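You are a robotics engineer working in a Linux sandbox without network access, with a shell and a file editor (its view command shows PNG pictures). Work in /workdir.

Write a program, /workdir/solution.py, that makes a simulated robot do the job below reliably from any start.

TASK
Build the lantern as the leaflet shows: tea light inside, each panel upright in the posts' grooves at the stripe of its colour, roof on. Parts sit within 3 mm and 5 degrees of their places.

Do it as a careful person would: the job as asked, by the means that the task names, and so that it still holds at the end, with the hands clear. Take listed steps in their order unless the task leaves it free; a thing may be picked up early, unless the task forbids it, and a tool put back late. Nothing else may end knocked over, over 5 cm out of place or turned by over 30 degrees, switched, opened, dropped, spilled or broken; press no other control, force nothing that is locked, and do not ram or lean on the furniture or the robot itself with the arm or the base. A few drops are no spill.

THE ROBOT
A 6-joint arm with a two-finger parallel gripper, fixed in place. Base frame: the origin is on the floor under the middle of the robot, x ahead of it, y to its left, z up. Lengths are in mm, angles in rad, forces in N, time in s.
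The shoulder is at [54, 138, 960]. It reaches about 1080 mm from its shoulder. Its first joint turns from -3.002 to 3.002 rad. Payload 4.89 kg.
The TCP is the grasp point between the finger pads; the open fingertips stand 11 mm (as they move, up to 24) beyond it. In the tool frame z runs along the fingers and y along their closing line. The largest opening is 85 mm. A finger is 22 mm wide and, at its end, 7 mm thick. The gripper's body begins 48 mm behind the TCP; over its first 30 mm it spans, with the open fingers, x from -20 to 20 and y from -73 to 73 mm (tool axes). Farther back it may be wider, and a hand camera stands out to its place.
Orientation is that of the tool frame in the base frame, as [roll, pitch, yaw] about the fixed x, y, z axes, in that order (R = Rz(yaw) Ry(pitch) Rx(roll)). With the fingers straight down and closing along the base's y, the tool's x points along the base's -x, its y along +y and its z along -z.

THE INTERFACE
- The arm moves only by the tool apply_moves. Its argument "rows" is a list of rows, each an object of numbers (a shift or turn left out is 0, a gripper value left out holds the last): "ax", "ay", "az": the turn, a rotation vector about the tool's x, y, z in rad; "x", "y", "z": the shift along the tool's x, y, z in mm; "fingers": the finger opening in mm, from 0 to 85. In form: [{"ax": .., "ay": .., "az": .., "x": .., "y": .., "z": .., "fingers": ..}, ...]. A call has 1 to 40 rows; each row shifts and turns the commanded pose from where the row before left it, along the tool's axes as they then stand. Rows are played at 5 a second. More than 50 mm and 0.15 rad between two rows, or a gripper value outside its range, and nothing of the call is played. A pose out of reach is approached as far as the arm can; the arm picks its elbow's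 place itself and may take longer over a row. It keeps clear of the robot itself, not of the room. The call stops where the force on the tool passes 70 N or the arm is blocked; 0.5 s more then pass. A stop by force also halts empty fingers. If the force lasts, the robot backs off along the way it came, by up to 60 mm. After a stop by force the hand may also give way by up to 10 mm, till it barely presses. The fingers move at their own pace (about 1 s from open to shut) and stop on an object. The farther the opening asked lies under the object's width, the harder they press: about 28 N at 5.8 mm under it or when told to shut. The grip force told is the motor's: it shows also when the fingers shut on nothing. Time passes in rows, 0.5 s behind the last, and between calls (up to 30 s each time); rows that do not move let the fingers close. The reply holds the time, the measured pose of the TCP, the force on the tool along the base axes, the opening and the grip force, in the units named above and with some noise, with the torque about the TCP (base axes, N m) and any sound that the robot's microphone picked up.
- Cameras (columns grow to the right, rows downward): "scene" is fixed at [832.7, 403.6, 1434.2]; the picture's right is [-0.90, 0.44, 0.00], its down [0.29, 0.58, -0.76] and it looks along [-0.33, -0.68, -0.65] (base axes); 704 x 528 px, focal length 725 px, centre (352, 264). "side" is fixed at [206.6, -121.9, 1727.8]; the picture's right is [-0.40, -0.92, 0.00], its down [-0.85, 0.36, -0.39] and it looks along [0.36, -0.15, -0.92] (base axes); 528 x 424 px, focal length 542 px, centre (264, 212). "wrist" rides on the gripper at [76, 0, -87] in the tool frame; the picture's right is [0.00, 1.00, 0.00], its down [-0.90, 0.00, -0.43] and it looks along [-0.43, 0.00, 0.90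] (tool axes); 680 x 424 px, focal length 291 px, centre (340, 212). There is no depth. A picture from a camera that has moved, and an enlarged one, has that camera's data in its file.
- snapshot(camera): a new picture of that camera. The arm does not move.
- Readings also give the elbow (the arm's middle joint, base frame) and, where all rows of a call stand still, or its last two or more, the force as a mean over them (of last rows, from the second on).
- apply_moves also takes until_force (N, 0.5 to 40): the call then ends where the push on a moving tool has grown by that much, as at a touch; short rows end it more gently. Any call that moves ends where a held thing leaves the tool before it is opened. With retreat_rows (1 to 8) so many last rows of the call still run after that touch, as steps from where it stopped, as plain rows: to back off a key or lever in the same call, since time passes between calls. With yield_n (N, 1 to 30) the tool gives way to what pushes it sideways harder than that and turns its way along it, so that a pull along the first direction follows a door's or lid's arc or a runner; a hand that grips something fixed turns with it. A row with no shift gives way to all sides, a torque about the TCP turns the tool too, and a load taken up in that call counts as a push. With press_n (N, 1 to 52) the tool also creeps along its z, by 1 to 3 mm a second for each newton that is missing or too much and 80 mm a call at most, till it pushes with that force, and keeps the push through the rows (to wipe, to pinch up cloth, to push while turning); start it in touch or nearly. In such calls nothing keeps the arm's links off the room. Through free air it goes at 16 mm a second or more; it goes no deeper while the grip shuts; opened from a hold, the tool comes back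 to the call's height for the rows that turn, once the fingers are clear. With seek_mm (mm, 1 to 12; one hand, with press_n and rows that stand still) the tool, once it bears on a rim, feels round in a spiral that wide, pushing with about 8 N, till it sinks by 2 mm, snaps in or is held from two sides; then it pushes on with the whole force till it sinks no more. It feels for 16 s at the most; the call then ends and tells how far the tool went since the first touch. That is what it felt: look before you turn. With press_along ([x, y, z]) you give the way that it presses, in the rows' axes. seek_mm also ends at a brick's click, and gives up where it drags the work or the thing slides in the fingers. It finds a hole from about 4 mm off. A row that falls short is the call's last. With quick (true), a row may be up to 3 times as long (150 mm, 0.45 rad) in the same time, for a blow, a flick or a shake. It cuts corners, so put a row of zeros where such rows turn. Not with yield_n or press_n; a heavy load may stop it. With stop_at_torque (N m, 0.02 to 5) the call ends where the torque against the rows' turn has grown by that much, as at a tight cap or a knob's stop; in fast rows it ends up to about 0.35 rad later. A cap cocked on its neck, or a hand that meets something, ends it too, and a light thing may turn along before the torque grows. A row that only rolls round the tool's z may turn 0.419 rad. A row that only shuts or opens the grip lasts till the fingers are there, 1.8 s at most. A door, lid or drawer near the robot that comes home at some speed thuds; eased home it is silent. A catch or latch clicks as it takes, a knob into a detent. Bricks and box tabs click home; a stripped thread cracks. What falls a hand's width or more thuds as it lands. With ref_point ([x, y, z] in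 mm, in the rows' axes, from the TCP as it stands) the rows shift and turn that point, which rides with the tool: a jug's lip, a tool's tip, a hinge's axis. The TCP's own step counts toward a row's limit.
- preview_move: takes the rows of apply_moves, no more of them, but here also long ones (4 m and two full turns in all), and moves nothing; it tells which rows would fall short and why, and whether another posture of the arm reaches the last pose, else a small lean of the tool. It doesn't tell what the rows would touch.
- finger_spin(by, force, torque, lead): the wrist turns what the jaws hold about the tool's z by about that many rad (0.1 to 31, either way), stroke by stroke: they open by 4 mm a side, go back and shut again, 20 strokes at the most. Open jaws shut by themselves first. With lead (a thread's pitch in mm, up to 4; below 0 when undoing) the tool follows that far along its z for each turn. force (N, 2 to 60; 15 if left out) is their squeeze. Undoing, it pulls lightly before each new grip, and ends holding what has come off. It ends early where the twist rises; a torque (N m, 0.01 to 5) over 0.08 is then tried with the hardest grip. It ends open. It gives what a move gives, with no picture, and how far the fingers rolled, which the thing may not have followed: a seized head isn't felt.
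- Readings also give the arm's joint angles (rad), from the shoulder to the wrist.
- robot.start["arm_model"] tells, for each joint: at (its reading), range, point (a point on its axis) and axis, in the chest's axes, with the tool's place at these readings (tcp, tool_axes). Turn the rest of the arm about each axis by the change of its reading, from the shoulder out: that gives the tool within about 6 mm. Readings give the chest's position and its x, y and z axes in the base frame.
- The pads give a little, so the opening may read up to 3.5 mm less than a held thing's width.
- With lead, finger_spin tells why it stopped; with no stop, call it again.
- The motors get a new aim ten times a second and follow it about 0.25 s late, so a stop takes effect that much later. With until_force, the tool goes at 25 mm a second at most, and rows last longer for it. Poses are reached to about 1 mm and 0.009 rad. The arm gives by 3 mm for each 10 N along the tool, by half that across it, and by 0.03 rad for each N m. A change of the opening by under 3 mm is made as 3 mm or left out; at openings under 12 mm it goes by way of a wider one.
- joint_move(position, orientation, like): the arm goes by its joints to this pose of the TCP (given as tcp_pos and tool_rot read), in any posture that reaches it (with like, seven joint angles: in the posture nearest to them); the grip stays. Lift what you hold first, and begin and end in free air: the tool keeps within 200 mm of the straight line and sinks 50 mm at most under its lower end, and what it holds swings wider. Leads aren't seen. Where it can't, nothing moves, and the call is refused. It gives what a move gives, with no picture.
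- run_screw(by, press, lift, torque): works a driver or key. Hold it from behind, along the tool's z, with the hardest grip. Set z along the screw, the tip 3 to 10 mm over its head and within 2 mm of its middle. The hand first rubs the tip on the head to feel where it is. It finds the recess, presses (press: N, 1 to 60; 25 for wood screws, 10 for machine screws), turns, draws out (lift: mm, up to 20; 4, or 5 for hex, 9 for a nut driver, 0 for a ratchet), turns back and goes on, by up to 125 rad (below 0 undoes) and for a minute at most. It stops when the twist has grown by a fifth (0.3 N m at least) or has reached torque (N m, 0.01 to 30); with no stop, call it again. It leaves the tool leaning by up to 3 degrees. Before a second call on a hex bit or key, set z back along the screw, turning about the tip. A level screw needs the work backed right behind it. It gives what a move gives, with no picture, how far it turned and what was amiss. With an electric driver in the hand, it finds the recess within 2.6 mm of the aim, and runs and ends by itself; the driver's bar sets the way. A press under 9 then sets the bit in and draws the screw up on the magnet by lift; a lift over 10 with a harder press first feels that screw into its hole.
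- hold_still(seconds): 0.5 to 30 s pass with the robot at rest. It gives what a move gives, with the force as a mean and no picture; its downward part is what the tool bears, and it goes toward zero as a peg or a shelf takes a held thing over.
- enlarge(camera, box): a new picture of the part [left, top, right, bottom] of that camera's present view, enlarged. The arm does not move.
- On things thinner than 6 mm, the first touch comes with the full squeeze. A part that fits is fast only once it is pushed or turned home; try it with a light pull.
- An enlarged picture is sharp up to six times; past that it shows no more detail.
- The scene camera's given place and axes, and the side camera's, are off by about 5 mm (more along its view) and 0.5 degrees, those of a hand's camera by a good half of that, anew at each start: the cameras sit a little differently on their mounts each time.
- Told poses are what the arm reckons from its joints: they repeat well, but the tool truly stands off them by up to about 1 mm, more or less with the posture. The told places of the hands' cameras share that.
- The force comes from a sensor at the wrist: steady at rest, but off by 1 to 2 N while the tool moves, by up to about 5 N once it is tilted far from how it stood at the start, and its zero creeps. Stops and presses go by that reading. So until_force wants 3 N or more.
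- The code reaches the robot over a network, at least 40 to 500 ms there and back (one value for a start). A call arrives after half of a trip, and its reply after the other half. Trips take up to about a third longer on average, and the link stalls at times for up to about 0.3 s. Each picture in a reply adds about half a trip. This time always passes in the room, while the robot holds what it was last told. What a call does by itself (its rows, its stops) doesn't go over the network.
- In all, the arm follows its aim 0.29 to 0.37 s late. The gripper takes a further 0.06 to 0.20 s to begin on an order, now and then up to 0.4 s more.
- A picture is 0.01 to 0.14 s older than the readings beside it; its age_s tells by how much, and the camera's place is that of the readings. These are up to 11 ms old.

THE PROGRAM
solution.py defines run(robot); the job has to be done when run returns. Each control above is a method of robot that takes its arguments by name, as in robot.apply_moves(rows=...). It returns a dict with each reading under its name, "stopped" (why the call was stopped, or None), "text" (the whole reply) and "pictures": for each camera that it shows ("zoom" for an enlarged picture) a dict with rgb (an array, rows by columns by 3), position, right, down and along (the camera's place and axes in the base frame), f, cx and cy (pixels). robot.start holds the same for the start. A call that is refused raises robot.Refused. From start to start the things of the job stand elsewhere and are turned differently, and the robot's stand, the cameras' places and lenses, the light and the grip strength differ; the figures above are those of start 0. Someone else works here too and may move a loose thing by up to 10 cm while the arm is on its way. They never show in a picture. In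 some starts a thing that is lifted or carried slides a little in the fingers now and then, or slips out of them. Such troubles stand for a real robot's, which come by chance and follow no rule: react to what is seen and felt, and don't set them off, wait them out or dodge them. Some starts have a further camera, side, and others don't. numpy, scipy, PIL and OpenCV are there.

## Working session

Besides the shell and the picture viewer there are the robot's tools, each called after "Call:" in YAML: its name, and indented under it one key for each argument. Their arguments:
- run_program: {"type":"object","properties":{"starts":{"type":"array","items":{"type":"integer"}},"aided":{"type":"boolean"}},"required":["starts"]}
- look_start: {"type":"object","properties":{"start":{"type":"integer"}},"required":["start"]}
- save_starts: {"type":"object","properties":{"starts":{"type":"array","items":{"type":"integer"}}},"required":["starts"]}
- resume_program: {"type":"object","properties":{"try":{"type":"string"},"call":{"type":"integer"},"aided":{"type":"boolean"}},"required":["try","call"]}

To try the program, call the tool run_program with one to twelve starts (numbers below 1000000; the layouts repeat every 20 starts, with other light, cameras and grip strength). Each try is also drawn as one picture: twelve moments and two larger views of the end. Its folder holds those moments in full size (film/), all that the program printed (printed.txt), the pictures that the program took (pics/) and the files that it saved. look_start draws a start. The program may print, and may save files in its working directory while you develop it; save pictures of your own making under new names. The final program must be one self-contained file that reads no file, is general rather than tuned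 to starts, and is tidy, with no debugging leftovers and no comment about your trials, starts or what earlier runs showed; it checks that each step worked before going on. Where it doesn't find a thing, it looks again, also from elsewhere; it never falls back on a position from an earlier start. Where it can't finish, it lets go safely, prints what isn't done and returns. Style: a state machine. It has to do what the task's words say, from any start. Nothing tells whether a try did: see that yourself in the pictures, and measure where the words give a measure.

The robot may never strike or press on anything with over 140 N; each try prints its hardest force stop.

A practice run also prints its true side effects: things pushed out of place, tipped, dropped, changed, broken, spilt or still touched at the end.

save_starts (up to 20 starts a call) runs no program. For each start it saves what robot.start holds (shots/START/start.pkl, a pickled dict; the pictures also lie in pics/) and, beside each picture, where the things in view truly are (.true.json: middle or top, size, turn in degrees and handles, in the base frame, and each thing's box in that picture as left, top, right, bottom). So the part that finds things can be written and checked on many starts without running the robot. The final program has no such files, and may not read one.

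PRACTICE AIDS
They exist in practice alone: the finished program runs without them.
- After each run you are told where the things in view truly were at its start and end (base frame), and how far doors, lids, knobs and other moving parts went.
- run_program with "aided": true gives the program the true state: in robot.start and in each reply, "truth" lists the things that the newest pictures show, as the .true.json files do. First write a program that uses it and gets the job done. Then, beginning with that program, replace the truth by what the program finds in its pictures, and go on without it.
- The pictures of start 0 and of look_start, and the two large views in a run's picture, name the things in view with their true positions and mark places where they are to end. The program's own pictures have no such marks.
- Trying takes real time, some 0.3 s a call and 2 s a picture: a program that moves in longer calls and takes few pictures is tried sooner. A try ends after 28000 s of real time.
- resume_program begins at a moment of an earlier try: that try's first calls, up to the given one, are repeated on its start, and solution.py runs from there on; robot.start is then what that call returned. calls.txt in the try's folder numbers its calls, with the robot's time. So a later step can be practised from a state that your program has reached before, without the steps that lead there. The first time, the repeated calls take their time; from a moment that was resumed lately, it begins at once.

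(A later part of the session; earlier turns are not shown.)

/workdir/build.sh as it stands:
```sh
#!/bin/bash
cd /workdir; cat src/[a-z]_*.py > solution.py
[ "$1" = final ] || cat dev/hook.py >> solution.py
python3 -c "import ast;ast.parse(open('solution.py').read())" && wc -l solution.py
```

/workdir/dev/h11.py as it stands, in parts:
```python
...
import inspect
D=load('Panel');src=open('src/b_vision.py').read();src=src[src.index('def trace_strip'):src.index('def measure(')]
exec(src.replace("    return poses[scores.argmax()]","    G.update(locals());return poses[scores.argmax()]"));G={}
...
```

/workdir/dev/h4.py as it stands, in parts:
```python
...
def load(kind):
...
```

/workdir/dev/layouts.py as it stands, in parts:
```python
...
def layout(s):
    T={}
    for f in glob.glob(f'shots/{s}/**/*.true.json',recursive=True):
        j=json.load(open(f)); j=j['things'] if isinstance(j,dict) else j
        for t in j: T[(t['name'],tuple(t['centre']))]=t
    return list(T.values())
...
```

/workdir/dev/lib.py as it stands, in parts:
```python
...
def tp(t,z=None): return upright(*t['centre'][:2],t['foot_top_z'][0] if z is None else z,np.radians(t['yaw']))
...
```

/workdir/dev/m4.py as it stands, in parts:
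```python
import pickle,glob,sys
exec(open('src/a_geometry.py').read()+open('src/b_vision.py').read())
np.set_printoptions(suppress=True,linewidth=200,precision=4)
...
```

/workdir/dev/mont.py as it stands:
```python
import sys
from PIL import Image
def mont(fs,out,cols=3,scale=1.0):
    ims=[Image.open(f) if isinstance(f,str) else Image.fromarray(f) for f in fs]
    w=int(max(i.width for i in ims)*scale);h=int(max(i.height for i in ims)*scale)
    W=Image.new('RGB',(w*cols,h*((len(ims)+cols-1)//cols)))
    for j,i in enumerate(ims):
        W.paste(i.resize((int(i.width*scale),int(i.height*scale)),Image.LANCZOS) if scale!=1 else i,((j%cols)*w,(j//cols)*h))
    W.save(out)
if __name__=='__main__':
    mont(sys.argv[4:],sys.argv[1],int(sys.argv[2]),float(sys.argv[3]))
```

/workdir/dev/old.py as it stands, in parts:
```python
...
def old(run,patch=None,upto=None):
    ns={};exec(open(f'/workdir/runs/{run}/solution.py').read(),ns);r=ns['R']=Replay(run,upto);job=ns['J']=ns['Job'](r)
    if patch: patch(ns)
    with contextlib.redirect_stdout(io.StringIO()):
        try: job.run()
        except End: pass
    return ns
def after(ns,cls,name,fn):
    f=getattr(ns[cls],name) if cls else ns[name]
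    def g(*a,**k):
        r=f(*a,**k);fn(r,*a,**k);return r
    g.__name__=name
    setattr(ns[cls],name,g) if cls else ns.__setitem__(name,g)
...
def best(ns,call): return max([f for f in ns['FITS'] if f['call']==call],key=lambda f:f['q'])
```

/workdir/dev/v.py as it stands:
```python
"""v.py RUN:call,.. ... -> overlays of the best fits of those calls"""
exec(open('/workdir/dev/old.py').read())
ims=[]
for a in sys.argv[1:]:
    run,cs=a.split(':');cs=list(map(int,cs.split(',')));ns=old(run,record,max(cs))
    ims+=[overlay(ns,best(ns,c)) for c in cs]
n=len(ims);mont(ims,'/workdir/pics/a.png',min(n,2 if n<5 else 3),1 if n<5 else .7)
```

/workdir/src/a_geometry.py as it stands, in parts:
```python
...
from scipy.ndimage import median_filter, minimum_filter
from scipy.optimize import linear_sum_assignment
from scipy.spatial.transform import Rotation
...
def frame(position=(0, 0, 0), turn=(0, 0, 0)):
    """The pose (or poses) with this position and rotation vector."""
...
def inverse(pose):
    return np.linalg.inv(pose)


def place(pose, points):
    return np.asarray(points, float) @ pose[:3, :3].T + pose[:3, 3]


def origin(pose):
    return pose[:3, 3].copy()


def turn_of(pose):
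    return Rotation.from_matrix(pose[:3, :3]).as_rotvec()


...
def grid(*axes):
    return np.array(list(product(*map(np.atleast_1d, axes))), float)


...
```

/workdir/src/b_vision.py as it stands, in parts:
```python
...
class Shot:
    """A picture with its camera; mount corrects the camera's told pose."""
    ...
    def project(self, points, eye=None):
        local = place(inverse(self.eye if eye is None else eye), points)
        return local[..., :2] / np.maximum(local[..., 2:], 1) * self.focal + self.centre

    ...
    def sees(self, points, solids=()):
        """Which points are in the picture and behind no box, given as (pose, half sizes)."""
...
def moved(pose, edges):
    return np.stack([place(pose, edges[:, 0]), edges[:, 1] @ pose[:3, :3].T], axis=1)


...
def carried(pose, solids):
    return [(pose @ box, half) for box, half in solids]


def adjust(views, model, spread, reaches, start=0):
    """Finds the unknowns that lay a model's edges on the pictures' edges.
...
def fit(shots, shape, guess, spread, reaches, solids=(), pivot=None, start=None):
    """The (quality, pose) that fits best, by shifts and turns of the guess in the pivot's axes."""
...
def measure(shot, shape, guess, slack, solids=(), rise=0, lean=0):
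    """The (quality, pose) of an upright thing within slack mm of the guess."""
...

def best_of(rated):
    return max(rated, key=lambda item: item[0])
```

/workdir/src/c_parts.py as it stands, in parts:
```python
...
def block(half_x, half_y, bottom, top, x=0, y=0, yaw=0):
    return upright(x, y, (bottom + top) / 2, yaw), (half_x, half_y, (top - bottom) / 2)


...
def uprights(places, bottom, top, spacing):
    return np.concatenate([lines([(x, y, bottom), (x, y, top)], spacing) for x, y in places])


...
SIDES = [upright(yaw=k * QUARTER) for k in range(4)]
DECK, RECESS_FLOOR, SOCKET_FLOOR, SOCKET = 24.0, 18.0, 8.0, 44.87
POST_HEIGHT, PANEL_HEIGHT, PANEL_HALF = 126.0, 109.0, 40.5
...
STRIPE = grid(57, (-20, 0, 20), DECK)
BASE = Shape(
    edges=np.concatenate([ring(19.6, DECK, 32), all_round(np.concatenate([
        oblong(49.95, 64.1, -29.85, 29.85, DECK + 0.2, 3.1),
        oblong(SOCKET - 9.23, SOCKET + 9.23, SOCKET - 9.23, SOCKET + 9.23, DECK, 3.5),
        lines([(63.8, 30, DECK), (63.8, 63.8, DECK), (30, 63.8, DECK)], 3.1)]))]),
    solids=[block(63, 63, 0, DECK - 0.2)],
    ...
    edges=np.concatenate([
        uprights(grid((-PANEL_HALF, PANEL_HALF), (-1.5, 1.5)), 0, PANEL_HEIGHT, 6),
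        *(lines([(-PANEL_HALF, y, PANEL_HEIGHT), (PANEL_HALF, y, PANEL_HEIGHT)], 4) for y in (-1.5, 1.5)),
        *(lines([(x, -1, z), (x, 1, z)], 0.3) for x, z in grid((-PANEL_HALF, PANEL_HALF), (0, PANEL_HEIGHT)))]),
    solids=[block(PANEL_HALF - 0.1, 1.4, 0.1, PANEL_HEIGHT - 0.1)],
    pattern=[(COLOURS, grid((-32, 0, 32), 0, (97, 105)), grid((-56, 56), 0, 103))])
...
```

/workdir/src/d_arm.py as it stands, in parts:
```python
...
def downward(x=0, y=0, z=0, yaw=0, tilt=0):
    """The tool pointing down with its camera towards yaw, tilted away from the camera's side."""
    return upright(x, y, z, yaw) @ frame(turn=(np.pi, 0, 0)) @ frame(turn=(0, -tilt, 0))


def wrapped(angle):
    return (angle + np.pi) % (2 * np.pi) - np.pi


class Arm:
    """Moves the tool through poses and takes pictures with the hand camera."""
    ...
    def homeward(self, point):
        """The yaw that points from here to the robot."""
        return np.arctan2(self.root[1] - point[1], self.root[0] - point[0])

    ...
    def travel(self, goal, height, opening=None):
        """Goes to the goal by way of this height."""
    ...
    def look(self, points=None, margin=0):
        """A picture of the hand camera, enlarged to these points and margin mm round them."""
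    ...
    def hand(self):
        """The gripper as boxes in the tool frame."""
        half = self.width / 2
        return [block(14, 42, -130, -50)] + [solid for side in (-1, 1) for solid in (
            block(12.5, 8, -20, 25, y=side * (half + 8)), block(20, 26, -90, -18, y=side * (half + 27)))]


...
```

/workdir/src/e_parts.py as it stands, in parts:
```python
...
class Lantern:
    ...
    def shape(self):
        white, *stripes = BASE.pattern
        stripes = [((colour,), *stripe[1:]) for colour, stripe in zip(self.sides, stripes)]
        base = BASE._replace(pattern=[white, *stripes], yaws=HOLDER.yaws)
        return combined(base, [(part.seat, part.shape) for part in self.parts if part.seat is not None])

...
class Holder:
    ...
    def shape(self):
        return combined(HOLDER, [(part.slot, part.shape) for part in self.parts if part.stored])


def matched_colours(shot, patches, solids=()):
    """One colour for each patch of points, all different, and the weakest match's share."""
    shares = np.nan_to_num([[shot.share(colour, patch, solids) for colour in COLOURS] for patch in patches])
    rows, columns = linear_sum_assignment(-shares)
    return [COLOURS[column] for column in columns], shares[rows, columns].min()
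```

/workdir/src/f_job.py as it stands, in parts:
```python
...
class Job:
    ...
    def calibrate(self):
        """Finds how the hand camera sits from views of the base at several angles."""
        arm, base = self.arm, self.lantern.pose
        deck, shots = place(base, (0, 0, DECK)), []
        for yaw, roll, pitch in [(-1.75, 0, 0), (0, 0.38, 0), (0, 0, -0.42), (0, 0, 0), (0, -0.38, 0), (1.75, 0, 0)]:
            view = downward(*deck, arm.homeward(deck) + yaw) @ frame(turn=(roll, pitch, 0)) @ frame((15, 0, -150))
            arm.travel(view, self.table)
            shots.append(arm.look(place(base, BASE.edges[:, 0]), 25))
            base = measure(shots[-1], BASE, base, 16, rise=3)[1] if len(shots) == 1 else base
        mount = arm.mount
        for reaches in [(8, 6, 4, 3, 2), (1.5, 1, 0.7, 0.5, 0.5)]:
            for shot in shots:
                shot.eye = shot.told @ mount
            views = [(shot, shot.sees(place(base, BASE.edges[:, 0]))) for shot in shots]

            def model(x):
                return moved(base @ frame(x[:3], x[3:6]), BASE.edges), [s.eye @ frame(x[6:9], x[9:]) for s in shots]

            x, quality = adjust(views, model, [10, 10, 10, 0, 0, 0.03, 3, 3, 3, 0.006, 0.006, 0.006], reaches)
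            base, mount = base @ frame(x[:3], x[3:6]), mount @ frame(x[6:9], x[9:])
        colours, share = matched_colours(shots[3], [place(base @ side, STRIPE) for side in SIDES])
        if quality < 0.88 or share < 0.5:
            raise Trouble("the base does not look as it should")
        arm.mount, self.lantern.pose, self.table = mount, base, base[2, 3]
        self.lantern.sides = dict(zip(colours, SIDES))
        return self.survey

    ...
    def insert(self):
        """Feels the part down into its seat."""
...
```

```bash
cd /workdir && head -40 runs/030_start40/out.txt; cat > dev/c1.py <<'EOF'
exec(open('/workdir/dev/old.py').read())
run=sys.argv[1]
def patch(ns):
    def fm(r,shot,shape,guess,slack,*a,**k):
        if shape is ns['BASE']: print(ns['R'].n,'measure',slack,k,'q%.2f'%r[0],ns['origin'](guess).round(1),'->',ns['origin'](r[1]).round(1),round(np.degrees(ns['yaw_of'](r[1])),1),file=sys.stderr)
    after(ns,None,'measure',fm)
    def fa(r,views,model,spread,reaches,*a):
        if len(views)==6: print(ns['R'].n,'adj',r[0].round(3),'q%.2f'%r[1],file=sys.stderr)
    after(ns,None,'adjust',fa)
old(run,patch,int(sys.argv[2]))
EOF
python3 dev/c1.py 030_start40 90; python3 dev/c1.py 030_start41 24
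```

```text
   0.0 find_base 
   5.2 calibrate 
calibrate: the base does not look as it should
  30.8 recover 
  30.8 find_base 
  38.8 calibrate 
calibrate: the base does not look as it should
  64.1 recover 
  64.1 find_base 
  72.1 calibrate 
calibrate: the base does not look as it should
  97.8 recover 
  97.8 find_base 
 106.1 calibrate 
calibrate: the base does not look as it should
 131.9 recover 
 131.9 find_base 
 140.0 calibrate 
 165.6 survey 
   FOUND holder 0.91 [692. -96. 736.] -106
   H 0.84 [0.7 0.3]
 178.1 choose 
 178.1 approach tea light
   FOUND tea light 0.73 [ 574. -347.  736.] 0
   #94 part 0.85 [-0.4 -0.2  0. ] [ 0.  0. -0.]
 189.0 grasp tea light
 198.8 carry tea light
 201.4 lower tea light
   #100 held 0.83 [-0.1 -0.2  2.9] [  0. -23.   0.] SLID
   L 0.99 [ 0.1 -0.1] 1
 206.4 enter tea light
   slide 0.79 0.1 
   L 0.99 [0.2 0. ] 2
 209.8 insert tea light
   in [-0.1  0.2  2.1] [-1.  1.  5.] [0.5, 0.6, 0.0]
 211.4 release tea light
 213.2 inspect tea light
   #110 check 0.78 [-1.   0.1  0.2] [ 0. -0. -0.]
 215.4 choose tea light
 215.4 approach post4 measure 10 {'rise': 30} q1.00 [ 489.  -215.1  730.2] -> [ 489.5 -216.7  730.8] 39.7
4 measure 10 {'rise': 30} q0.35 [ 480.  -212.1  760.2] -> [ 474.9 -210.6  761.3] 39.7
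4 measure 10 {'rise': 30} q0.34 [ 498.  -221.1  700.2] -> [ 492.2 -222.   695.4] 39.7
6 measure 16 {'rise': 3} q1.00 [ 489.5 -216.7  730.8] -> [ 481.5 -219.4  730.7] 39.8
16 adj [ 2.817 -0.116 -5.803  0.     0.     0.011 -0.994 -4.539  4.702  0.002  0.007 -0.009] q0.39
16 adj [ 0.02   0.026 -0.162  0.     0.    -0.003  0.09  -0.708 -0.222 -0.003 -0.001  0.003] q0.40
20 measure 10 {'rise': 30} q1.00 [ 487.7 -216.4  730.2] -> [ 489.5 -216.2  730.9] 39.7
20 measure 10 {'rise': 30} q0.34 [ 478.7 -210.4  760.2] -> [ 480.8 -204.8  761.5] 39.7
20 measure 10 {'rise': 30} q0.34 [ 499.7 -219.4  700.2] -> [ 492.6 -221.2  696.5] 39.7
22 measure 16 {'rise': 3} q1.00 [ 489.5 -216.2  730.9] -> [ 481.6 -219.4  730.5] 39.8
32 adj [ 3.649  1.138 -0.448  0.     0.    -0.009 -2.647  1.111 -0.144  0.021  0.009  0.015] q0.33
32 adj [ 0.184  0.31   1.944  0.     0.    -0.008 -0.862  1.444 -1.61   0.003  0.002  0.004] q0.43
36 measure 10 {'rise': 30} q1.00 [ 489.  -215.1  730.2] -> [ 489.5 -216.3  730.7] 39.7
36 measure 10 {'rise': 30} q0.35 [ 480.  -212.1  760.2] -> [ 474.2 -210.1  762.5] 39.7
36 measure 10 {'rise': 30} q0.33 [ 498.  -221.1  700.2] -> [ 492.1 -221.8  695.3] 39.8
38 measure 16 {'rise': 3} q1.00 [ 489.5 -216.3  730.7] -> [ 481.6 -219.5  730.4] 39.8
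48 adj [ 2.538  0.341 -6.295  0.     0.    -0.006 -2.385 -3.691  5.069  0.005  0.009  0.01 ] q0.39
48 adj [ 0.005 -0.063 -0.002  0.     0.    -0.003  1.707 -1.71  -0.093 -0.007 -0.006  0.001] q0.42
52 measure 10 {'rise': 30} q1.00 [ 489.  -215.1  730.2] -> [ 489.4 -216.5  730.8] 39.7
52 measure 10 {'rise': 30} q0.33 [ 480.  -212.1  760.2] -> [ 474.4 -210.3  762.1] 39.7
52 measure 10 {'rise': 30} q0.34 [ 498.  -221.1  700.2] -> [ 492.  -221.9  695.1] 39.7
54 measure 16 {'rise': 3} q1.00 [ 489.4 -216.5  730.8] -> [ 481.6 -219.4  730.5] 39.8
64 adj [ 4.491  1.175  2.23   0.     0.    -0.009 -0.549  0.489 -3.309  0.015  0.001  0.011] q0.45
64 adj [ 0.74   0.005  2.817  0.     0.    -0.004  2.833 -3.261 -3.359 -0.015 -0.01  -0.001] q0.86
68 measure 10 {'rise': 30} q1.00 [ 487.7 -216.4  730.2] -> [ 489.3 -216.4  730.8] 39.7
68 measure 10 {'rise': 30} q0.34 [ 478.7 -213.4  760.2] -> [ 473.6 -210.9  761.3] 39.7
68 measure 10 {'rise': 30} q0.35 [ 499.7 -222.4  700.2] -> [ 500.7 -214.6  695.8] 39.7
70 measure 16 {'rise': 3} q1.00 [ 489.3 -216.4  730.8] -> [ 481.7 -219.5  730.5] 39.8
80 adj [ 3.858  1.266  1.008  0.     0.    -0.001 -1.752  1.141 -1.597  0.019  0.006  0.004] q0.37
80 adj [ 1.227  0.022  4.041  0.     0.    -0.001  3.24  -4.27  -4.963 -0.02  -0.011 -0.004] q0.95
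4 measure 10 {'rise': 30} q0.99 [ 453.2 -320.   729.9] -> [ 454.2 -316.5  731.3] 0.5
4 measure 10 {'rise': 30} q0.35 [ 444.2 -308.   759.9] -> [ 451.3 -314.   750.7] -0.2
4 measure 10 {'rise': 30} q0.36 [ 462.2 -323.   699.9] -> [ 458.5 -319.7  695.4] 0.4
6 measure 16 {'rise': 3} q0.98 [ 454.2 -316.5  731.3] -> [ 455.7 -317.   732.2] 0.5
16 adj [-0.071 -0.642  2.965  0.     0.    -0.001  0.664 -0.175 -2.573 -0.007 -0.001  0.   ] q0.98
16 adj [-0.009  0.004  0.023  0.     0.    -0.001 -0.111  0.084 -0.01   0.     0.     0.001] q0.97
```

```bash
cd /workdir && python3 - <<'EOF'
import re
p='src/f_job.py';s=open(p).read()
old=s[s.index('        arm, base = self.arm, self.lantern.pose\n        deck, shots'):s.index('        colours, share = matched_colours(shots[3]')]
new='''        arm, base = self.arm, self.lantern.pose
        deck, shots = place(base, (0, 0, DECK)), []
        for yaw, roll, pitch in [(-1.75, 0, 0), (0, 0.38, 0), (0, 0, -0.42), (0, 0, 0), (0, -0.38, 0), (1.75, 0, 0)]:
            view = downward(*deck, arm.homeward(deck) + yaw) @ frame(turn=(roll, pitch, 0)) @ frame((15, 0, -150))
            arm.travel(view, self.table)
            shots.append(arm.look(place(base, BASE.edges[:, 0]), 30))
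        quality, base, mount = fit_with_mount(shots, BASE, base)
'''
s=s.replace(old,new)
s=s.replace("arm.mount, self.lantern.pose, self.table = mount, base, base[2, 3]","arm.mount, self.lantern.pose, self.table = arm.mount @ mount, base, base[2, 3]")
open(p,'w').write(s)
p='src/b_vision.py';s=open(p).read()
s=s.replace('''def best_of(rated):''','''def fit_with_mount(shots, shape, guess):
    """The (quality, pose, mount) that fit an upright thing in all pictures; mount corrects their camera."""
    spread = np.array([10, 10, 10, 0, 0, 0.03, 4, 4, 4, 0.008, 0.008, 0.008])
    apparent = [shot.project(place(measure(shot, shape, guess, 24, rise=8)[1], shape.edges[::20, 0])) for shot in shots]

    def model(x):
        return moved(guess @ frame(x[:3], x[3:6]), shape.edges), [shot.eye @ frame(x[6:9], x[9:]) for shot in shots]

    def misfit(scaled):
        edges, eyes = model(scaled * spread)
        errors = [shot.project(edges[::20, 0], eye) - pixels for shot, eye, pixels in zip(shots, eyes, apparent)]
        return np.r_[np.ravel(errors) / 3, scaled]

    start = least_squares(misfit, np.zeros(12), loss="soft_l1").x * spread
    views = [(shot, shot.sees(place(guess, shape.edges[:, 0]))) for shot in shots]
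    x, quality = adjust(views, model, spread, (3, 2, 1.5, 1, 0.7, 0.5, 0.5), start)
    for shot, eye in zip(shots, model(x)[1]):
        shot.eye = eye
    return quality, guess @ frame(x[:3], x[3:6]), frame(x[6:9], x[9:])


def best_of(rated):''')
open(p,'w').write(s)
p='src/a_geometry.py';s=open(p).read()
s=s.replace("from scipy.optimize import linear_sum_assignment","from scipy.optimize import least_squares, linear_sum_assignment")
open(p,'w').write(s)
EOF
cat dev/lib.py; ls shots | head -30; ls shots/0 shots/0/pics 2>/dev/null; ls runs | tr '\n' ' '
```

```text
import pickle,glob,sys,time
sys.path.insert(0,'/workdir/dev')
exec(''.join(open(f).read() for f in sorted(glob.glob('/workdir/src/[a-z]_*.py'))))
from mont import mont
from layouts import layout
np.set_printoptions(suppress=True,linewidth=200,precision=3)
def tp(t,z=None): return upright(*t['centre'][:2],t['foot_top_z'][0] if z is None else z,np.radians(t['yaw']))
def draw(im,sh,pts,col=(255,0,0),r=1):
    for u in sh.project(pts):
        if np.all(np.abs(u)<5000):
            if r: cv2.circle(im,tuple(np.rint(u).astype(int).tolist()),r,col,-1)
            elif 0<=u[0]<im.shape[1]-1 and 0<=u[1]<im.shape[0]-1: im[int(round(u[1])),int(round(u[0]))]=col
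    return im
0
1
10
11
12
13
14
15
16
17
18
19
2
3
4
5
6
7
8
9
shots/0:
pics
start.pkl

shots/0/pics:
000_scene.json
000_scene.png
000_scene.true.json
000_side.json
000_side.png
000_side.true.json
000_wrist.json
000_wrist.png
000_wrist.true.json
002_start3 003_start0 004_start0 005_start0 006_start0 007_start0 008_start3 009_start20 009_start21 009_start22 009_start23 009_start24 009_start25 009_start26 009_start27 009_start28 009_start29 010_start0 010_start3 011_start0 012_start0 012_start1 012_start2 012_start3 012_start4 012_start5 013_start1 014_start0 015_start0 016_start0 016_start1 016_start3 017_start12 017_start6 017_start7 018_start12 018_start6 018_start7 019_start12 020_start12 021_start12 022_start12 023_start10 023_start11 023_start13 023_start14 023_start8 023_start9 024_start11 024_start15 024_start16 024_start17 024_start18 024_start19 024_start30 024_start31 024_start32 024_start9 025_start18 025_start19 025_start30 026_start18 026_start19 027_start33 027_start34 028_start33 028_start34 029_start33 030_start40 030_start41 030_start42 030_start43 030_start44 030_start45 030_start46 030_start47 
```

```bash
cd /workdir && cat > dev/c2.py <<'EOF'
"""new calibration on old runs' pictures"""
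exec(open('/workdir/dev/lib.py').read())
import os
for run in sys.argv[1:]:
    if not os.path.exists(f'runs/{run}/log.pkl'): continue
    start,log=pickle.load(open(f'runs/{run}/log.pkl','rb'))
    zs=[(i+1,r['pictures']['zoom']) for i,(k,kw,r) in enumerate(log[:20]) if k=='enlarge']
    if [i for i,_ in zs][:7]!=[4,6,8,10,12,14,16]: print(run,'seq',[i for i,_ in zs]);continue
    n=int(run.split('start')[1]);L=layout(n%20)
    b=[t for k,t in L.items() if 'base' in k][0] if isinstance(L,dict) else None
    T=tp(b)
    arm=Arm(type('R',(),{'start':start}))
    def mk(p):
        s=Shot(p);s.tool=s.told@inverse(arm.lens);s.covers=carried(s.tool,arm.hand());return s
    shots=[mk(p) for _,p in zs[:7]]
    q0,g=measure(shots[0],BASE,T,12,rise=30)
    t=time.time();q,base,mount=fit_with_mount(shots[1:],BASE,g)
    d=inverse(T)@base
    print(run,'q0 %.2f'%q0,(origin(g)-origin(T)).round(1),'q %.2f'%q,(origin(base)-origin(T)).round(1),'yaw %.1f'%(1000*wrapped(4*turn_of(d)[2])/4),origin(mount).round(1),(1000*turn_of(mount)).round(),'%.1fs'%(time.time()-t))
EOF
cat dev/layouts.py; python3 dev/c2.py $(cd runs; ls -d 030_* 024_* 023_*)
```

```text
import json,glob,numpy as np,pickle
def layout(s):
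    T={}
    for f in glob.glob(f'shots/{s}/**/*.true.json',recursive=True):
        j=json.load(open(f)); j=j['things'] if isinstance(j,dict) else j
        for t in j: T[(t['name'],tuple(t['centre']))]=t
    return list(T.values())
if __name__=='__main__':
  for s in range(20):
    T=layout(s)
    r=lambda t:int(np.hypot(t['centre'][0]-60,t['centre'][1]))
    g=lambda n:sorted(r(t) for t in T if n in t['name'])
    H=[t for t in T if t['name']=='parts holder' or 'panel' in t['name']]
    H=H[0] if H else None
    az=np.degrees(np.arctan2(H['centre'][1],H['centre'][0]-60)) if H else 0
    tall=sorted({(t['name'],t['foot_top_z'][1]) for t in T if t['foot_top_z'][1]>800 and 'panel' not in t['name'] and 'post' not in t['name'] and 'lantern leaflet' not in t['name']})
    print(s,'base',g('lantern base'),'tea',g('tea light'),'roof',g('lantern roof'),'posts',g('grooved post'),'panels',g(' panel'),'yaw-az',int((H['yaw']-az+180)%360-180) if H else None, 'tcp',pickle.load(open(f'shots/{s}/start.pkl','rb'))['tcp_pos'],tall)Traceback (most recent call last):
  File "/workdir/dev/c2.py", line 11, in <module>
    T=tp(b)
  File "<string>", line 7, in tp
TypeError: 'NoneType' object is not subscriptable
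```

```bash
cd /workdir && sed -i "s/b=\[t for k,t in L.items() if 'base' in k\]\[0\] if isinstance(L,dict) else None/b=[t for t in L if t['name']=='lantern base'][0]/" dev/c2.py && python3 dev/c2.py $(cd runs; ls -d 030_* 024_* 023_*)
```

```text
023_start10 q0 1.00 [ 0.3 -0.   4.7] q 0.99 [1.5 0.3 0.8] yaw 10.5 [1.  0.5 3.4] [ 2.  1. -5.] 1.0s
023_start11 q0 1.00 [2.9 2.  2.5] q 0.99 [ 0.1 -0.7  1.8] yaw -4.9 [-1.5 -0.4 -0.6] [ 3. -6.  4.] 0.8s
023_start13 q0 1.00 [-0.6  2.7  3.5] q 0.98 [-0.7  0.5  0.1] yaw -8.8 [-1.1 -0.8  2.8] [-1. -3.  1.] 0.8s
023_start14 q0 1.00 [1.2 1.4 2.5] q 0.98 [ 0.2 -0.1  0.4] yaw 4.1 [-1.9  0.5  1.3] [ 3.  1. -6.] 0.8s
023_start8 q0 1.00 [-1.3 -0.  -3. ] q 0.99 [-0.9  0.2  0.5] yaw 9.6 [-1.3  1.8 -3.4] [-1.  4.  1.] 0.8s
023_start9 q0 1.00 [-2.  -2.7 -5. ] q 0.99 [-1.2 -0.5  0.3] yaw -7.4 [ 0.4  3.3 -5.7] [ 2.  4. -2.] 0.9s
024_start11 q0 1.00 [2.9 2.  2.5] q 0.99 [ 0.1 -0.7  1.8] yaw -5.4 [-1.5 -0.4 -0.6] [ 3. -6.  4.] 0.9s
024_start15 q0 1.00 [-3.5  0.2 -1.6] q 0.94 [0.1 0.9 0.9] yaw 13.9 [-0.5  0.2 -2. ] [ -6.   9. -10.] 0.9s
024_start16 q0 1.00 [ 2.1 -1.7  2.3] q 0.97 [ 0.8 -0.6  0.4] yaw -0.3 [ 0.5 -1.   0.2] [ 1. -1.  4.] 1.0s
024_start17 q0 1.00 [-0.8  0.8  2.3] q 0.99 [-0.5  0.   0.1] yaw -2.0 [-1.  -0.7  1.3] [1. 1. 0.] 0.9s
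024_start18 q0 1.00 [-1.9 -0.9  2.1] q 0.96 [-0.1  0.1  0.9] yaw -13.6 [2.  1.3 1.3] [ 1. -2.  9.] 0.9s
024_start19 q0 1.00 [ 5.2 -0.2  2.3] q 1.00 [ 0.1 -0.2  0.4] yaw -3.7 [-1.1 -2.9 -0.8] [ 3. -4. -0.] 0.9s
024_start30 q0 1.00 [-0.4  0.8  1.8] q 0.98 [0.8 0.4 0.7] yaw -3.5 [0.8 0.5 0.5] [-1. -4.  8.] 0.9s
024_start31 q0 1.00 [-4.8  1.3  4.1] q 1.00 [-0.6  0.4  0.5] yaw 6.2 [ 0.8 -0.3  4.7] [-6.  2. -4.] 0.9s
024_start32 q0 1.00 [0.3 3.8 3.2] q 0.97 [0.6 0.6 0.9] yaw 0.7 [0.  2.  2.6] [ 2. -7.  8.] 0.9s
024_start9 q0 1.00 [-2.1 -2.6 -5. ] q 0.99 [-1.3 -0.6  0.1] yaw -8.1 [ 0.3  3.2 -5.5] [ 2.  4. -1.] 1.0s
030_start40 q0 1.00 [ 3.5 -1.6 -4.2] q 0.89 [-1.3 -0.2  0.2] yaw -10.6 [ 1.7 -3.6 -6.4] [-2. -7.  4.] 0.9s
030_start41 q0 1.00 [-2.8  1.5 -3.7] q 0.97 [-1.3  0.3  0.2] yaw 7.0 [ 0.5  0.  -2.6] [-6. -0.  1.] 1.0s
030_start42 q0 1.00 [ 2.8  1.1 -0.9] q 0.98 [1.2 0.3 0.6] yaw 7.2 [-0.8  0.7 -2.3] [ 2. -2. -3.] 1.0s
030_start43 q0 1.00 [1.  3.6 6.4] q 0.98 [-0.2  0.4  0.5] yaw 3.0 [-0.6 -2.1  5. ] [ 1. -5. -5.] 0.9s
030_start44 q0 1.00 [-1.5 -2.6  5. ] q 0.97 [-0.4 -0.5  0.8] yaw -5.5 [ 2.3 -2.1  3.6] [-1.  0. -2.] 1.0s
030_start45 q0 1.00 [-0.5  1.9  0.1] q 0.97 [-0.3  0.1  0.4] yaw -3.6 [-2.3  0.3 -0.3] [-2.  3.  1.] 1.0s
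030_start46 q0 1.00 [-1.7  1.6  4.4] q 1.00 [0.2 0.6 0.7] yaw 7.1 [3.  0.1 3.6] [-0. -6.  1.] 1.1s
030_start47 q0 1.00 [1.1 0.7 3.4] q 0.97 [ 0.7 -0.1 -0.2] yaw -8.6 [-0.6 -0.7  2.4] [ 1. -2.  7.] 1.1s
```

```bash
cd /workdir && python3 - <<'EOF'
p='src/b_vision.py';s=open(p).read()
old=s[s.index('def fit_with_mount'):s.index('def best_of')]
new='''def fit_with_mount(shots, shape, guess):
    """The (quality, pose, mount) that fit an upright thing in all pictures; mount corrects their camera."""
    spread = np.array([10, 10, 10, 0, 0, 0.03, 4, 4, 4, 0.008, 0.008, 0.008])
    apparent = [place(measure(shot, shape, guess, 24, rise=8)[1], shape.edges[:, 0]) for shot in shots]

    def model(x):
        return moved(guess @ frame(x[:3], x[3:6]), shape.edges), [shot.eye @ frame(x[6:9], x[9:]) for shot in shots]

    def misfit(scaled):
        edges, eyes = model(scaled * spread)
        errors = [shot.project(edges[::20, 0], eye) - shot.project(points[::20])
                  for shot, eye, points in zip(shots, eyes, apparent)]
        return np.r_[np.ravel(errors) / 3, scaled]

    start = least_squares(misfit, np.zeros(12), loss="soft_l1").x * spread
    views = [(shot, shot.sees(points)) for shot, points in zip(shots, apparent)]
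    x, quality = adjust(views, model, spread, (3, 2, 1.5, 1, 0.7, 0.5, 0.5), start)
    return quality, guess @ frame(x[:3], x[3:6]), frame(x[6:9], x[9:])


'''
s=s.replace(old,new);open(p,'w').write(s)
p='src/f_job.py';s=open(p).read()
s=s.replace('''        colours, share = matched_colours(shots[3], [place(base @ side, STRIPE) for side in SIDES])
        if quality < 0.88 or share < 0.5:''','''        overhead = shots[3]
        overhead.eye = overhead.eye @ mount
        colours, share = matched_colours(overhead, [place(base @ side, STRIPE) for side in SIDES])
        if quality < 0.82 or share < 0.5:''')
open(p,'w').write(s)
EOF
python3 dev/c2.py 030_start40 024_start15 024_start18 $(cd runs; ls -d 009_* 012_* 017_*)
```

```text
030_start40 q0 1.00 [ 3.5 -1.6 -4.2] q 0.89 [-1.3 -0.2  0.2] yaw -10.6 [ 1.7 -3.6 -6.4] [-2. -7.  4.] 1.0s
024_start15 q0 1.00 [-3.5  0.2 -1.6] q 0.94 [0.1 0.9 0.9] yaw 13.9 [-0.5  0.2 -2. ] [ -6.   9. -10.] 1.0s
024_start18 q0 1.00 [-1.9 -0.9  2.1] q 0.96 [-0.1  0.1  0.9] yaw -13.6 [2.  1.3 1.3] [ 1. -2.  9.] 0.9sTraceback (most recent call last):
  File "/workdir/dev/c2.py", line 6, in <module>
    start,log=pickle.load(open(f'runs/{run}/log.pkl','rb'))
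    ^^^^^^^^^
ValueError: too many values to unpack (expected 2)
```

```bash
cd /workdir && python3 dev/v.py 030_start40:232 030_start44:168,170,172 && grep -h "check" runs/030_start4*/out.txt runs/024_*/out.txt | awk '{print $3}' | sort -n | head -30 | tr '\n' ' '
```

```text
0.3 0.31 0.33 0.36 0.43 0.5 0.51 0.51 0.51 0.51 0.51 0.53 0.53 0.53 0.53 0.53 0.53 0.56 0.56 0.58 0.58 0.59 0.6 0.6 0.6 0.6 0.6 0.61 0.62 0.64 
```

View /workdir/pics/a.png

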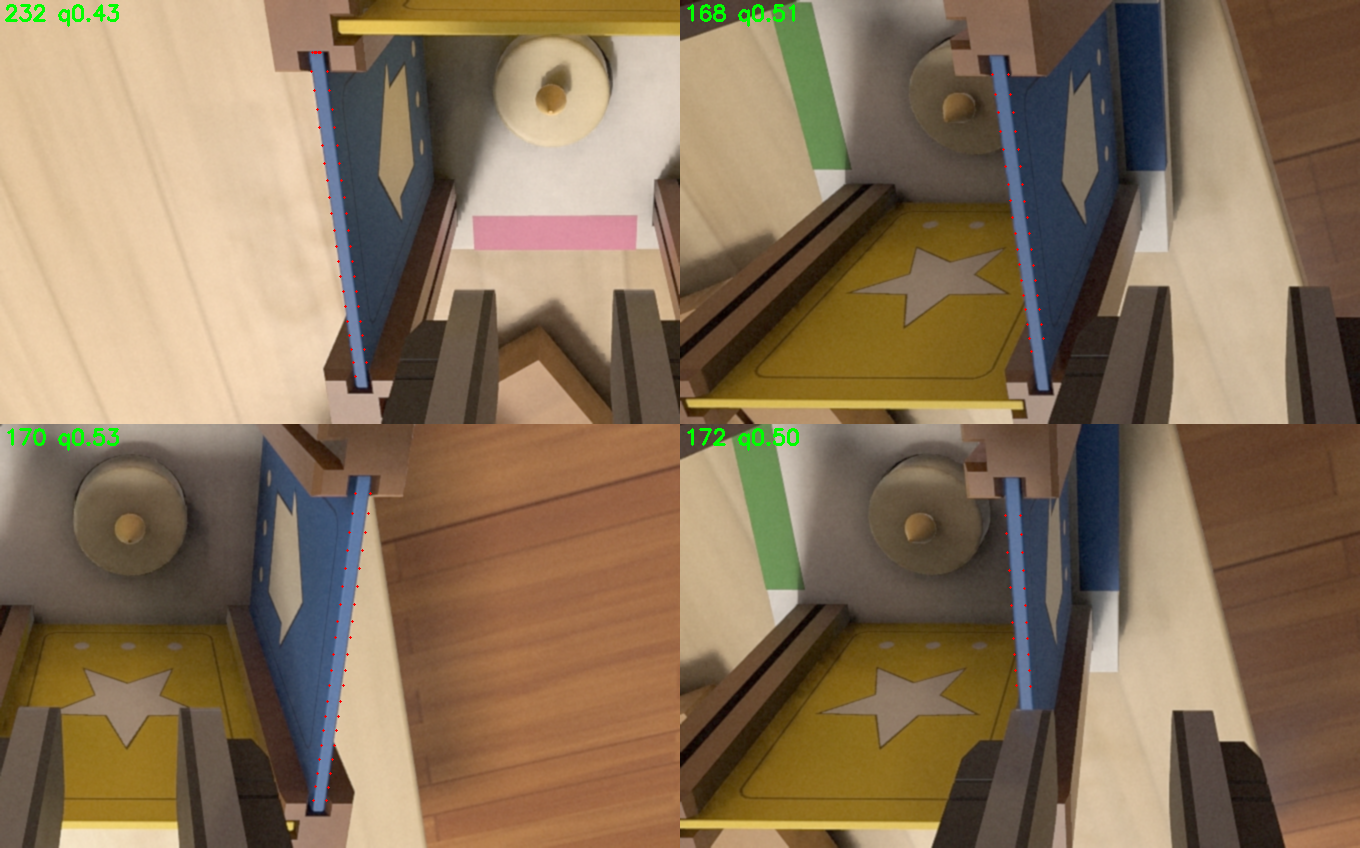

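```bash
cd /workdir && cat > dev/p1.py <<'EOF'
exec(open('/workdir/dev/old.py').read())
ims=[]
for a in sys.argv[1:]:
    run,cs=a.split(':');cs=list(map(int,cs.split(',')));ns=old(run,record,max(cs))
    for c in cs:
        f=best(ns,c);sh=f['sh']
        xs=np.linspace(30,-10,60);ys=np.linspace(-4,4,321)
        P=np.dstack(np.meshgrid(xs,ys,109,indexing='ij')).reshape(len(xs),len(ys),3)
        im=ns['sample'](sh.rgb,sh.project(ns['place'](f['pose'],P)))
        prof=im.mean(0);g=np.linalg.norm(np.gradient(prof,axis=0),axis=1)
        pk=[i for i in range(2,319) if g[i]>g[i-1] and g[i]>=g[i+1] and g[i]>0.25]
        print(run,c,'eye',ns['place'](ns['inverse'](f['pose']),ns['origin'](sh.eye)).round(),[(round(ys[i],2),round(float(g[i]),1)) for i in pk])
        im=cv2.resize((255*(im/255)**.7).astype(np.uint8),(642,200))
        for y in(-1.5,1.5): cv2.line(im,(int((y+4)*80),0),(int((y+4)*80),30),(255,0,0),1)
        ims.append(im)
mont(ims,'/workdir/pics/a.png',2,1)
EOF
grep -n -B3 "check" runs/030_start44/out.txt | grep -E "inspect|check" | sed -n 11,30p; python3 dev/p1.py 030_start40:232 030_start44:168,170,172
```

```text
114- 234.2 inspect yellow panel
115:   #145 check 0.74 [ 0.1  0.  -0.2] [-0.  1. -0.]
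135- 275.1 inspect blue panel
136:   #168 check 0.51 [ 0.  -0.  -0.7] [ 0. -0.  0.]
137:   #170 check 0.53 [ 0.  -0.   0.4] [0. 0. 0.]
138:   #172 check 0.5 [-0.  -0.  -0.7] [ 0.  0. -0.]
158- 320.1 inspect pink panel
159:   #195 check 0.74 [-0.  -0.1 -2.4] [ 0.  0. -0.]
179- 361.1 inspect green panel
180:   #218 check 0.6 [0.2 0.2 0.8] [-1.  2.  0.]
197- 395.2 inspect roof
198:   #240 check 0.99 [-0.2 -0.1  0.4] [-0. -0.  2.]
030_start40 232 eye [ 81. -47. 259.] [(np.float64(-3.88), 0.6), (np.float64(-3.5), 0.6), (np.float64(-1.05), 5.1), (np.float64(1.53), 9.5), (np.float64(3.6), 0.3), (np.float64(3.78), 0.4), (np.float64(3.85), 0.4), (np.float64(3.93), 0.4)]
030_start44 168 eye [ 76. -47. 249.] [(np.float64(-3.68), 0.5), (np.float64(-1.1), 4.2), (np.float64(1.48), 4.0), (np.float64(1.55), 3.8)]
030_start44 170 eye [ 75.  44. 248.] [(np.float64(-3.88), 0.3), (np.float64(-3.8), 0.3), (np.float64(-1.22), 8.9), (np.float64(0.88), 0.4), (np.float64(1.43), 3.4), (np.float64(3.75), 1.0)]
030_start44 172 eye [ 77. -22. 249.] [(np.float64(-1.52), 4.3), (np.float64(1.03), 4.3), (np.float64(1.1), 4.3)]
```

```bash
cd /workdir && cat > dev/p2.py <<'EOF'
exec(open('/workdir/dev/old.py').read())
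H=[1.5,1.35,1.25,1.15]
rows={}
for run in sys.argv[1:]:
    calls=[]
    def patch(ns):
        after(ns,None,'fit',lambda r,*a,**k:calls.append((ns['R'].n,a,k,r)) if a[1] is ns['PANEL'] else None)
    ns=old(run,patch);fit=ns['fit'];C=list(calls)
    for n,a,k,r in C:
        if a[4] is not ns['FINE']: continue
        kind='held' if 'pivot' in k else 'check' if a[3][2] else 'part'
        qs=[]
        for h in H:
            e=ns['PANEL'].edges.copy();m=abs(abs(e[:,0,1])-1.5)<1e-6;e[m,0,1]*=h/1.5
            sh=ns['PANEL']._replace(edges=e,solids=[ns['block'](40.4,h-.1,.1,108.9)])
            qs.append(fit(a[0],sh,*a[2:],**k)[0])
        rows.setdefault(kind,[]).append(qs)
for k,v in rows.items():
    v=np.array(v);print(k,len(v),'mean',v.mean(0),'min',v.min(0),'p10',np.percentile(v,10,axis=0))
EOF
python3 dev/p2.py 030_start40 030_start44 030_start46 030_start41; python3 -c "
import sys;sys.path.insert(0,'dev')
from layouts import layout
for t in layout(0):
    if 'panel' in t['name']: print(t)
" | head -2
```

```text
part 16 mean [0.825 0.825 0.769 0.736] min [0.699 0.756 0.589 0.595] p10 [0.742 0.782 0.671 0.649]
held 48 mean [0.853 0.832 0.81  0.753] min [0.616 0.567 0.515 0.456] p10 [0.73  0.711 0.715 0.612]
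check 21 mean [0.652 0.917 0.934 0.878] min [0.435 0.714 0.778 0.514] p10 [0.514 0.765 0.821 0.65 ]
{'name': 'heart panel', 'centre': [664.0, -117.0, 798.0], 'size': [81.0, 3.0, 109.0], 'yaw': -106.0, 'tilt': 2, 'foot_top_z': [743.0, 852.0], 'box': [279, 320, 290, 405]}
{'name': 'tree panel', 'centre': [741.0, -139.0, 798.0], 'size': [81.0, 3.0, 109.0], 'yaw': -106.0, 'tilt': 2, 'foot_top_z': [743.0, 852.0], 'box': [208, 329, 220, 438]}
```

```bash
cd /workdir && python3 - <<'EOF'
p='src/c_parts.py';s=open(p).read()
s=s.replace("uprights(grid((-PANEL_HALF, PANEL_HALF), (-1.5, 1.5)), 0, PANEL_HEIGHT, 6)","uprights(grid((-PANEL_HALF, PANEL_HALF), (-1.35, 1.35)), 0, PANEL_HEIGHT, 6)")
s=s.replace("(PANEL_HALF, y, PANEL_HEIGHT)], 4) for y in (-1.5, 1.5))","(PANEL_HALF, y, PANEL_HEIGHT)], 4) for y in (-1.35, 1.35))")
s=s.replace("block(PANEL_HALF - 0.1, 1.4, 0.1, PANEL_HEIGHT - 0.1)","block(PANEL_HALF - 0.1, 1.25, 0.1, PANEL_HEIGHT - 0.1)")
open(p,'w').write(s)
EOF
cat dev/sum.py; ./build.sh; python3 -c "import solution"
```

```text
"""sum.py RUNNO: troubles, slides and weak fits of each start of a run"""
import sys,re,glob
for d in sorted(glob.glob(f'/workdir/runs/{sys.argv[1]}_*')):
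    L=open(d+'/out.txt').read().splitlines();part='';t=0;o=[]
    for l in L:
        m=re.match(r'\s*([\d.]+) ([a-z_]+) ?(.*)',l)
        if m: t,part=float(m[1]),m[3];continue
        if re.match(r'[a-z_]+: |Trace|Not done',l): o.append(f'{t:.0f}s {l[:75]}')
        elif 'SLID' in l: o.append(f'{part} slid '+(re.findall(r'\[(.*?)\]',l)[0].split()[-1] if '[' in l else l.split()[2]))
        elif 'STOP' in l and 'touch' not in l: o.append(f'{t:.0f}s {l.strip()[:70]}')
        else:
            m=re.match(r'\s+(#\d+ \w+|L|H|slide|FOUND [a-z ]+?) ([01]\.\d+)',l)
            if m and float(m[2])<.6: o.append(f'{part} {m[1]} q{m[2]}')
    print(d.split('_')[-1],' | '.join(o)[:int(sys.argv[2]) if sys.argv[2:] else 600])
1373 solution.py
```

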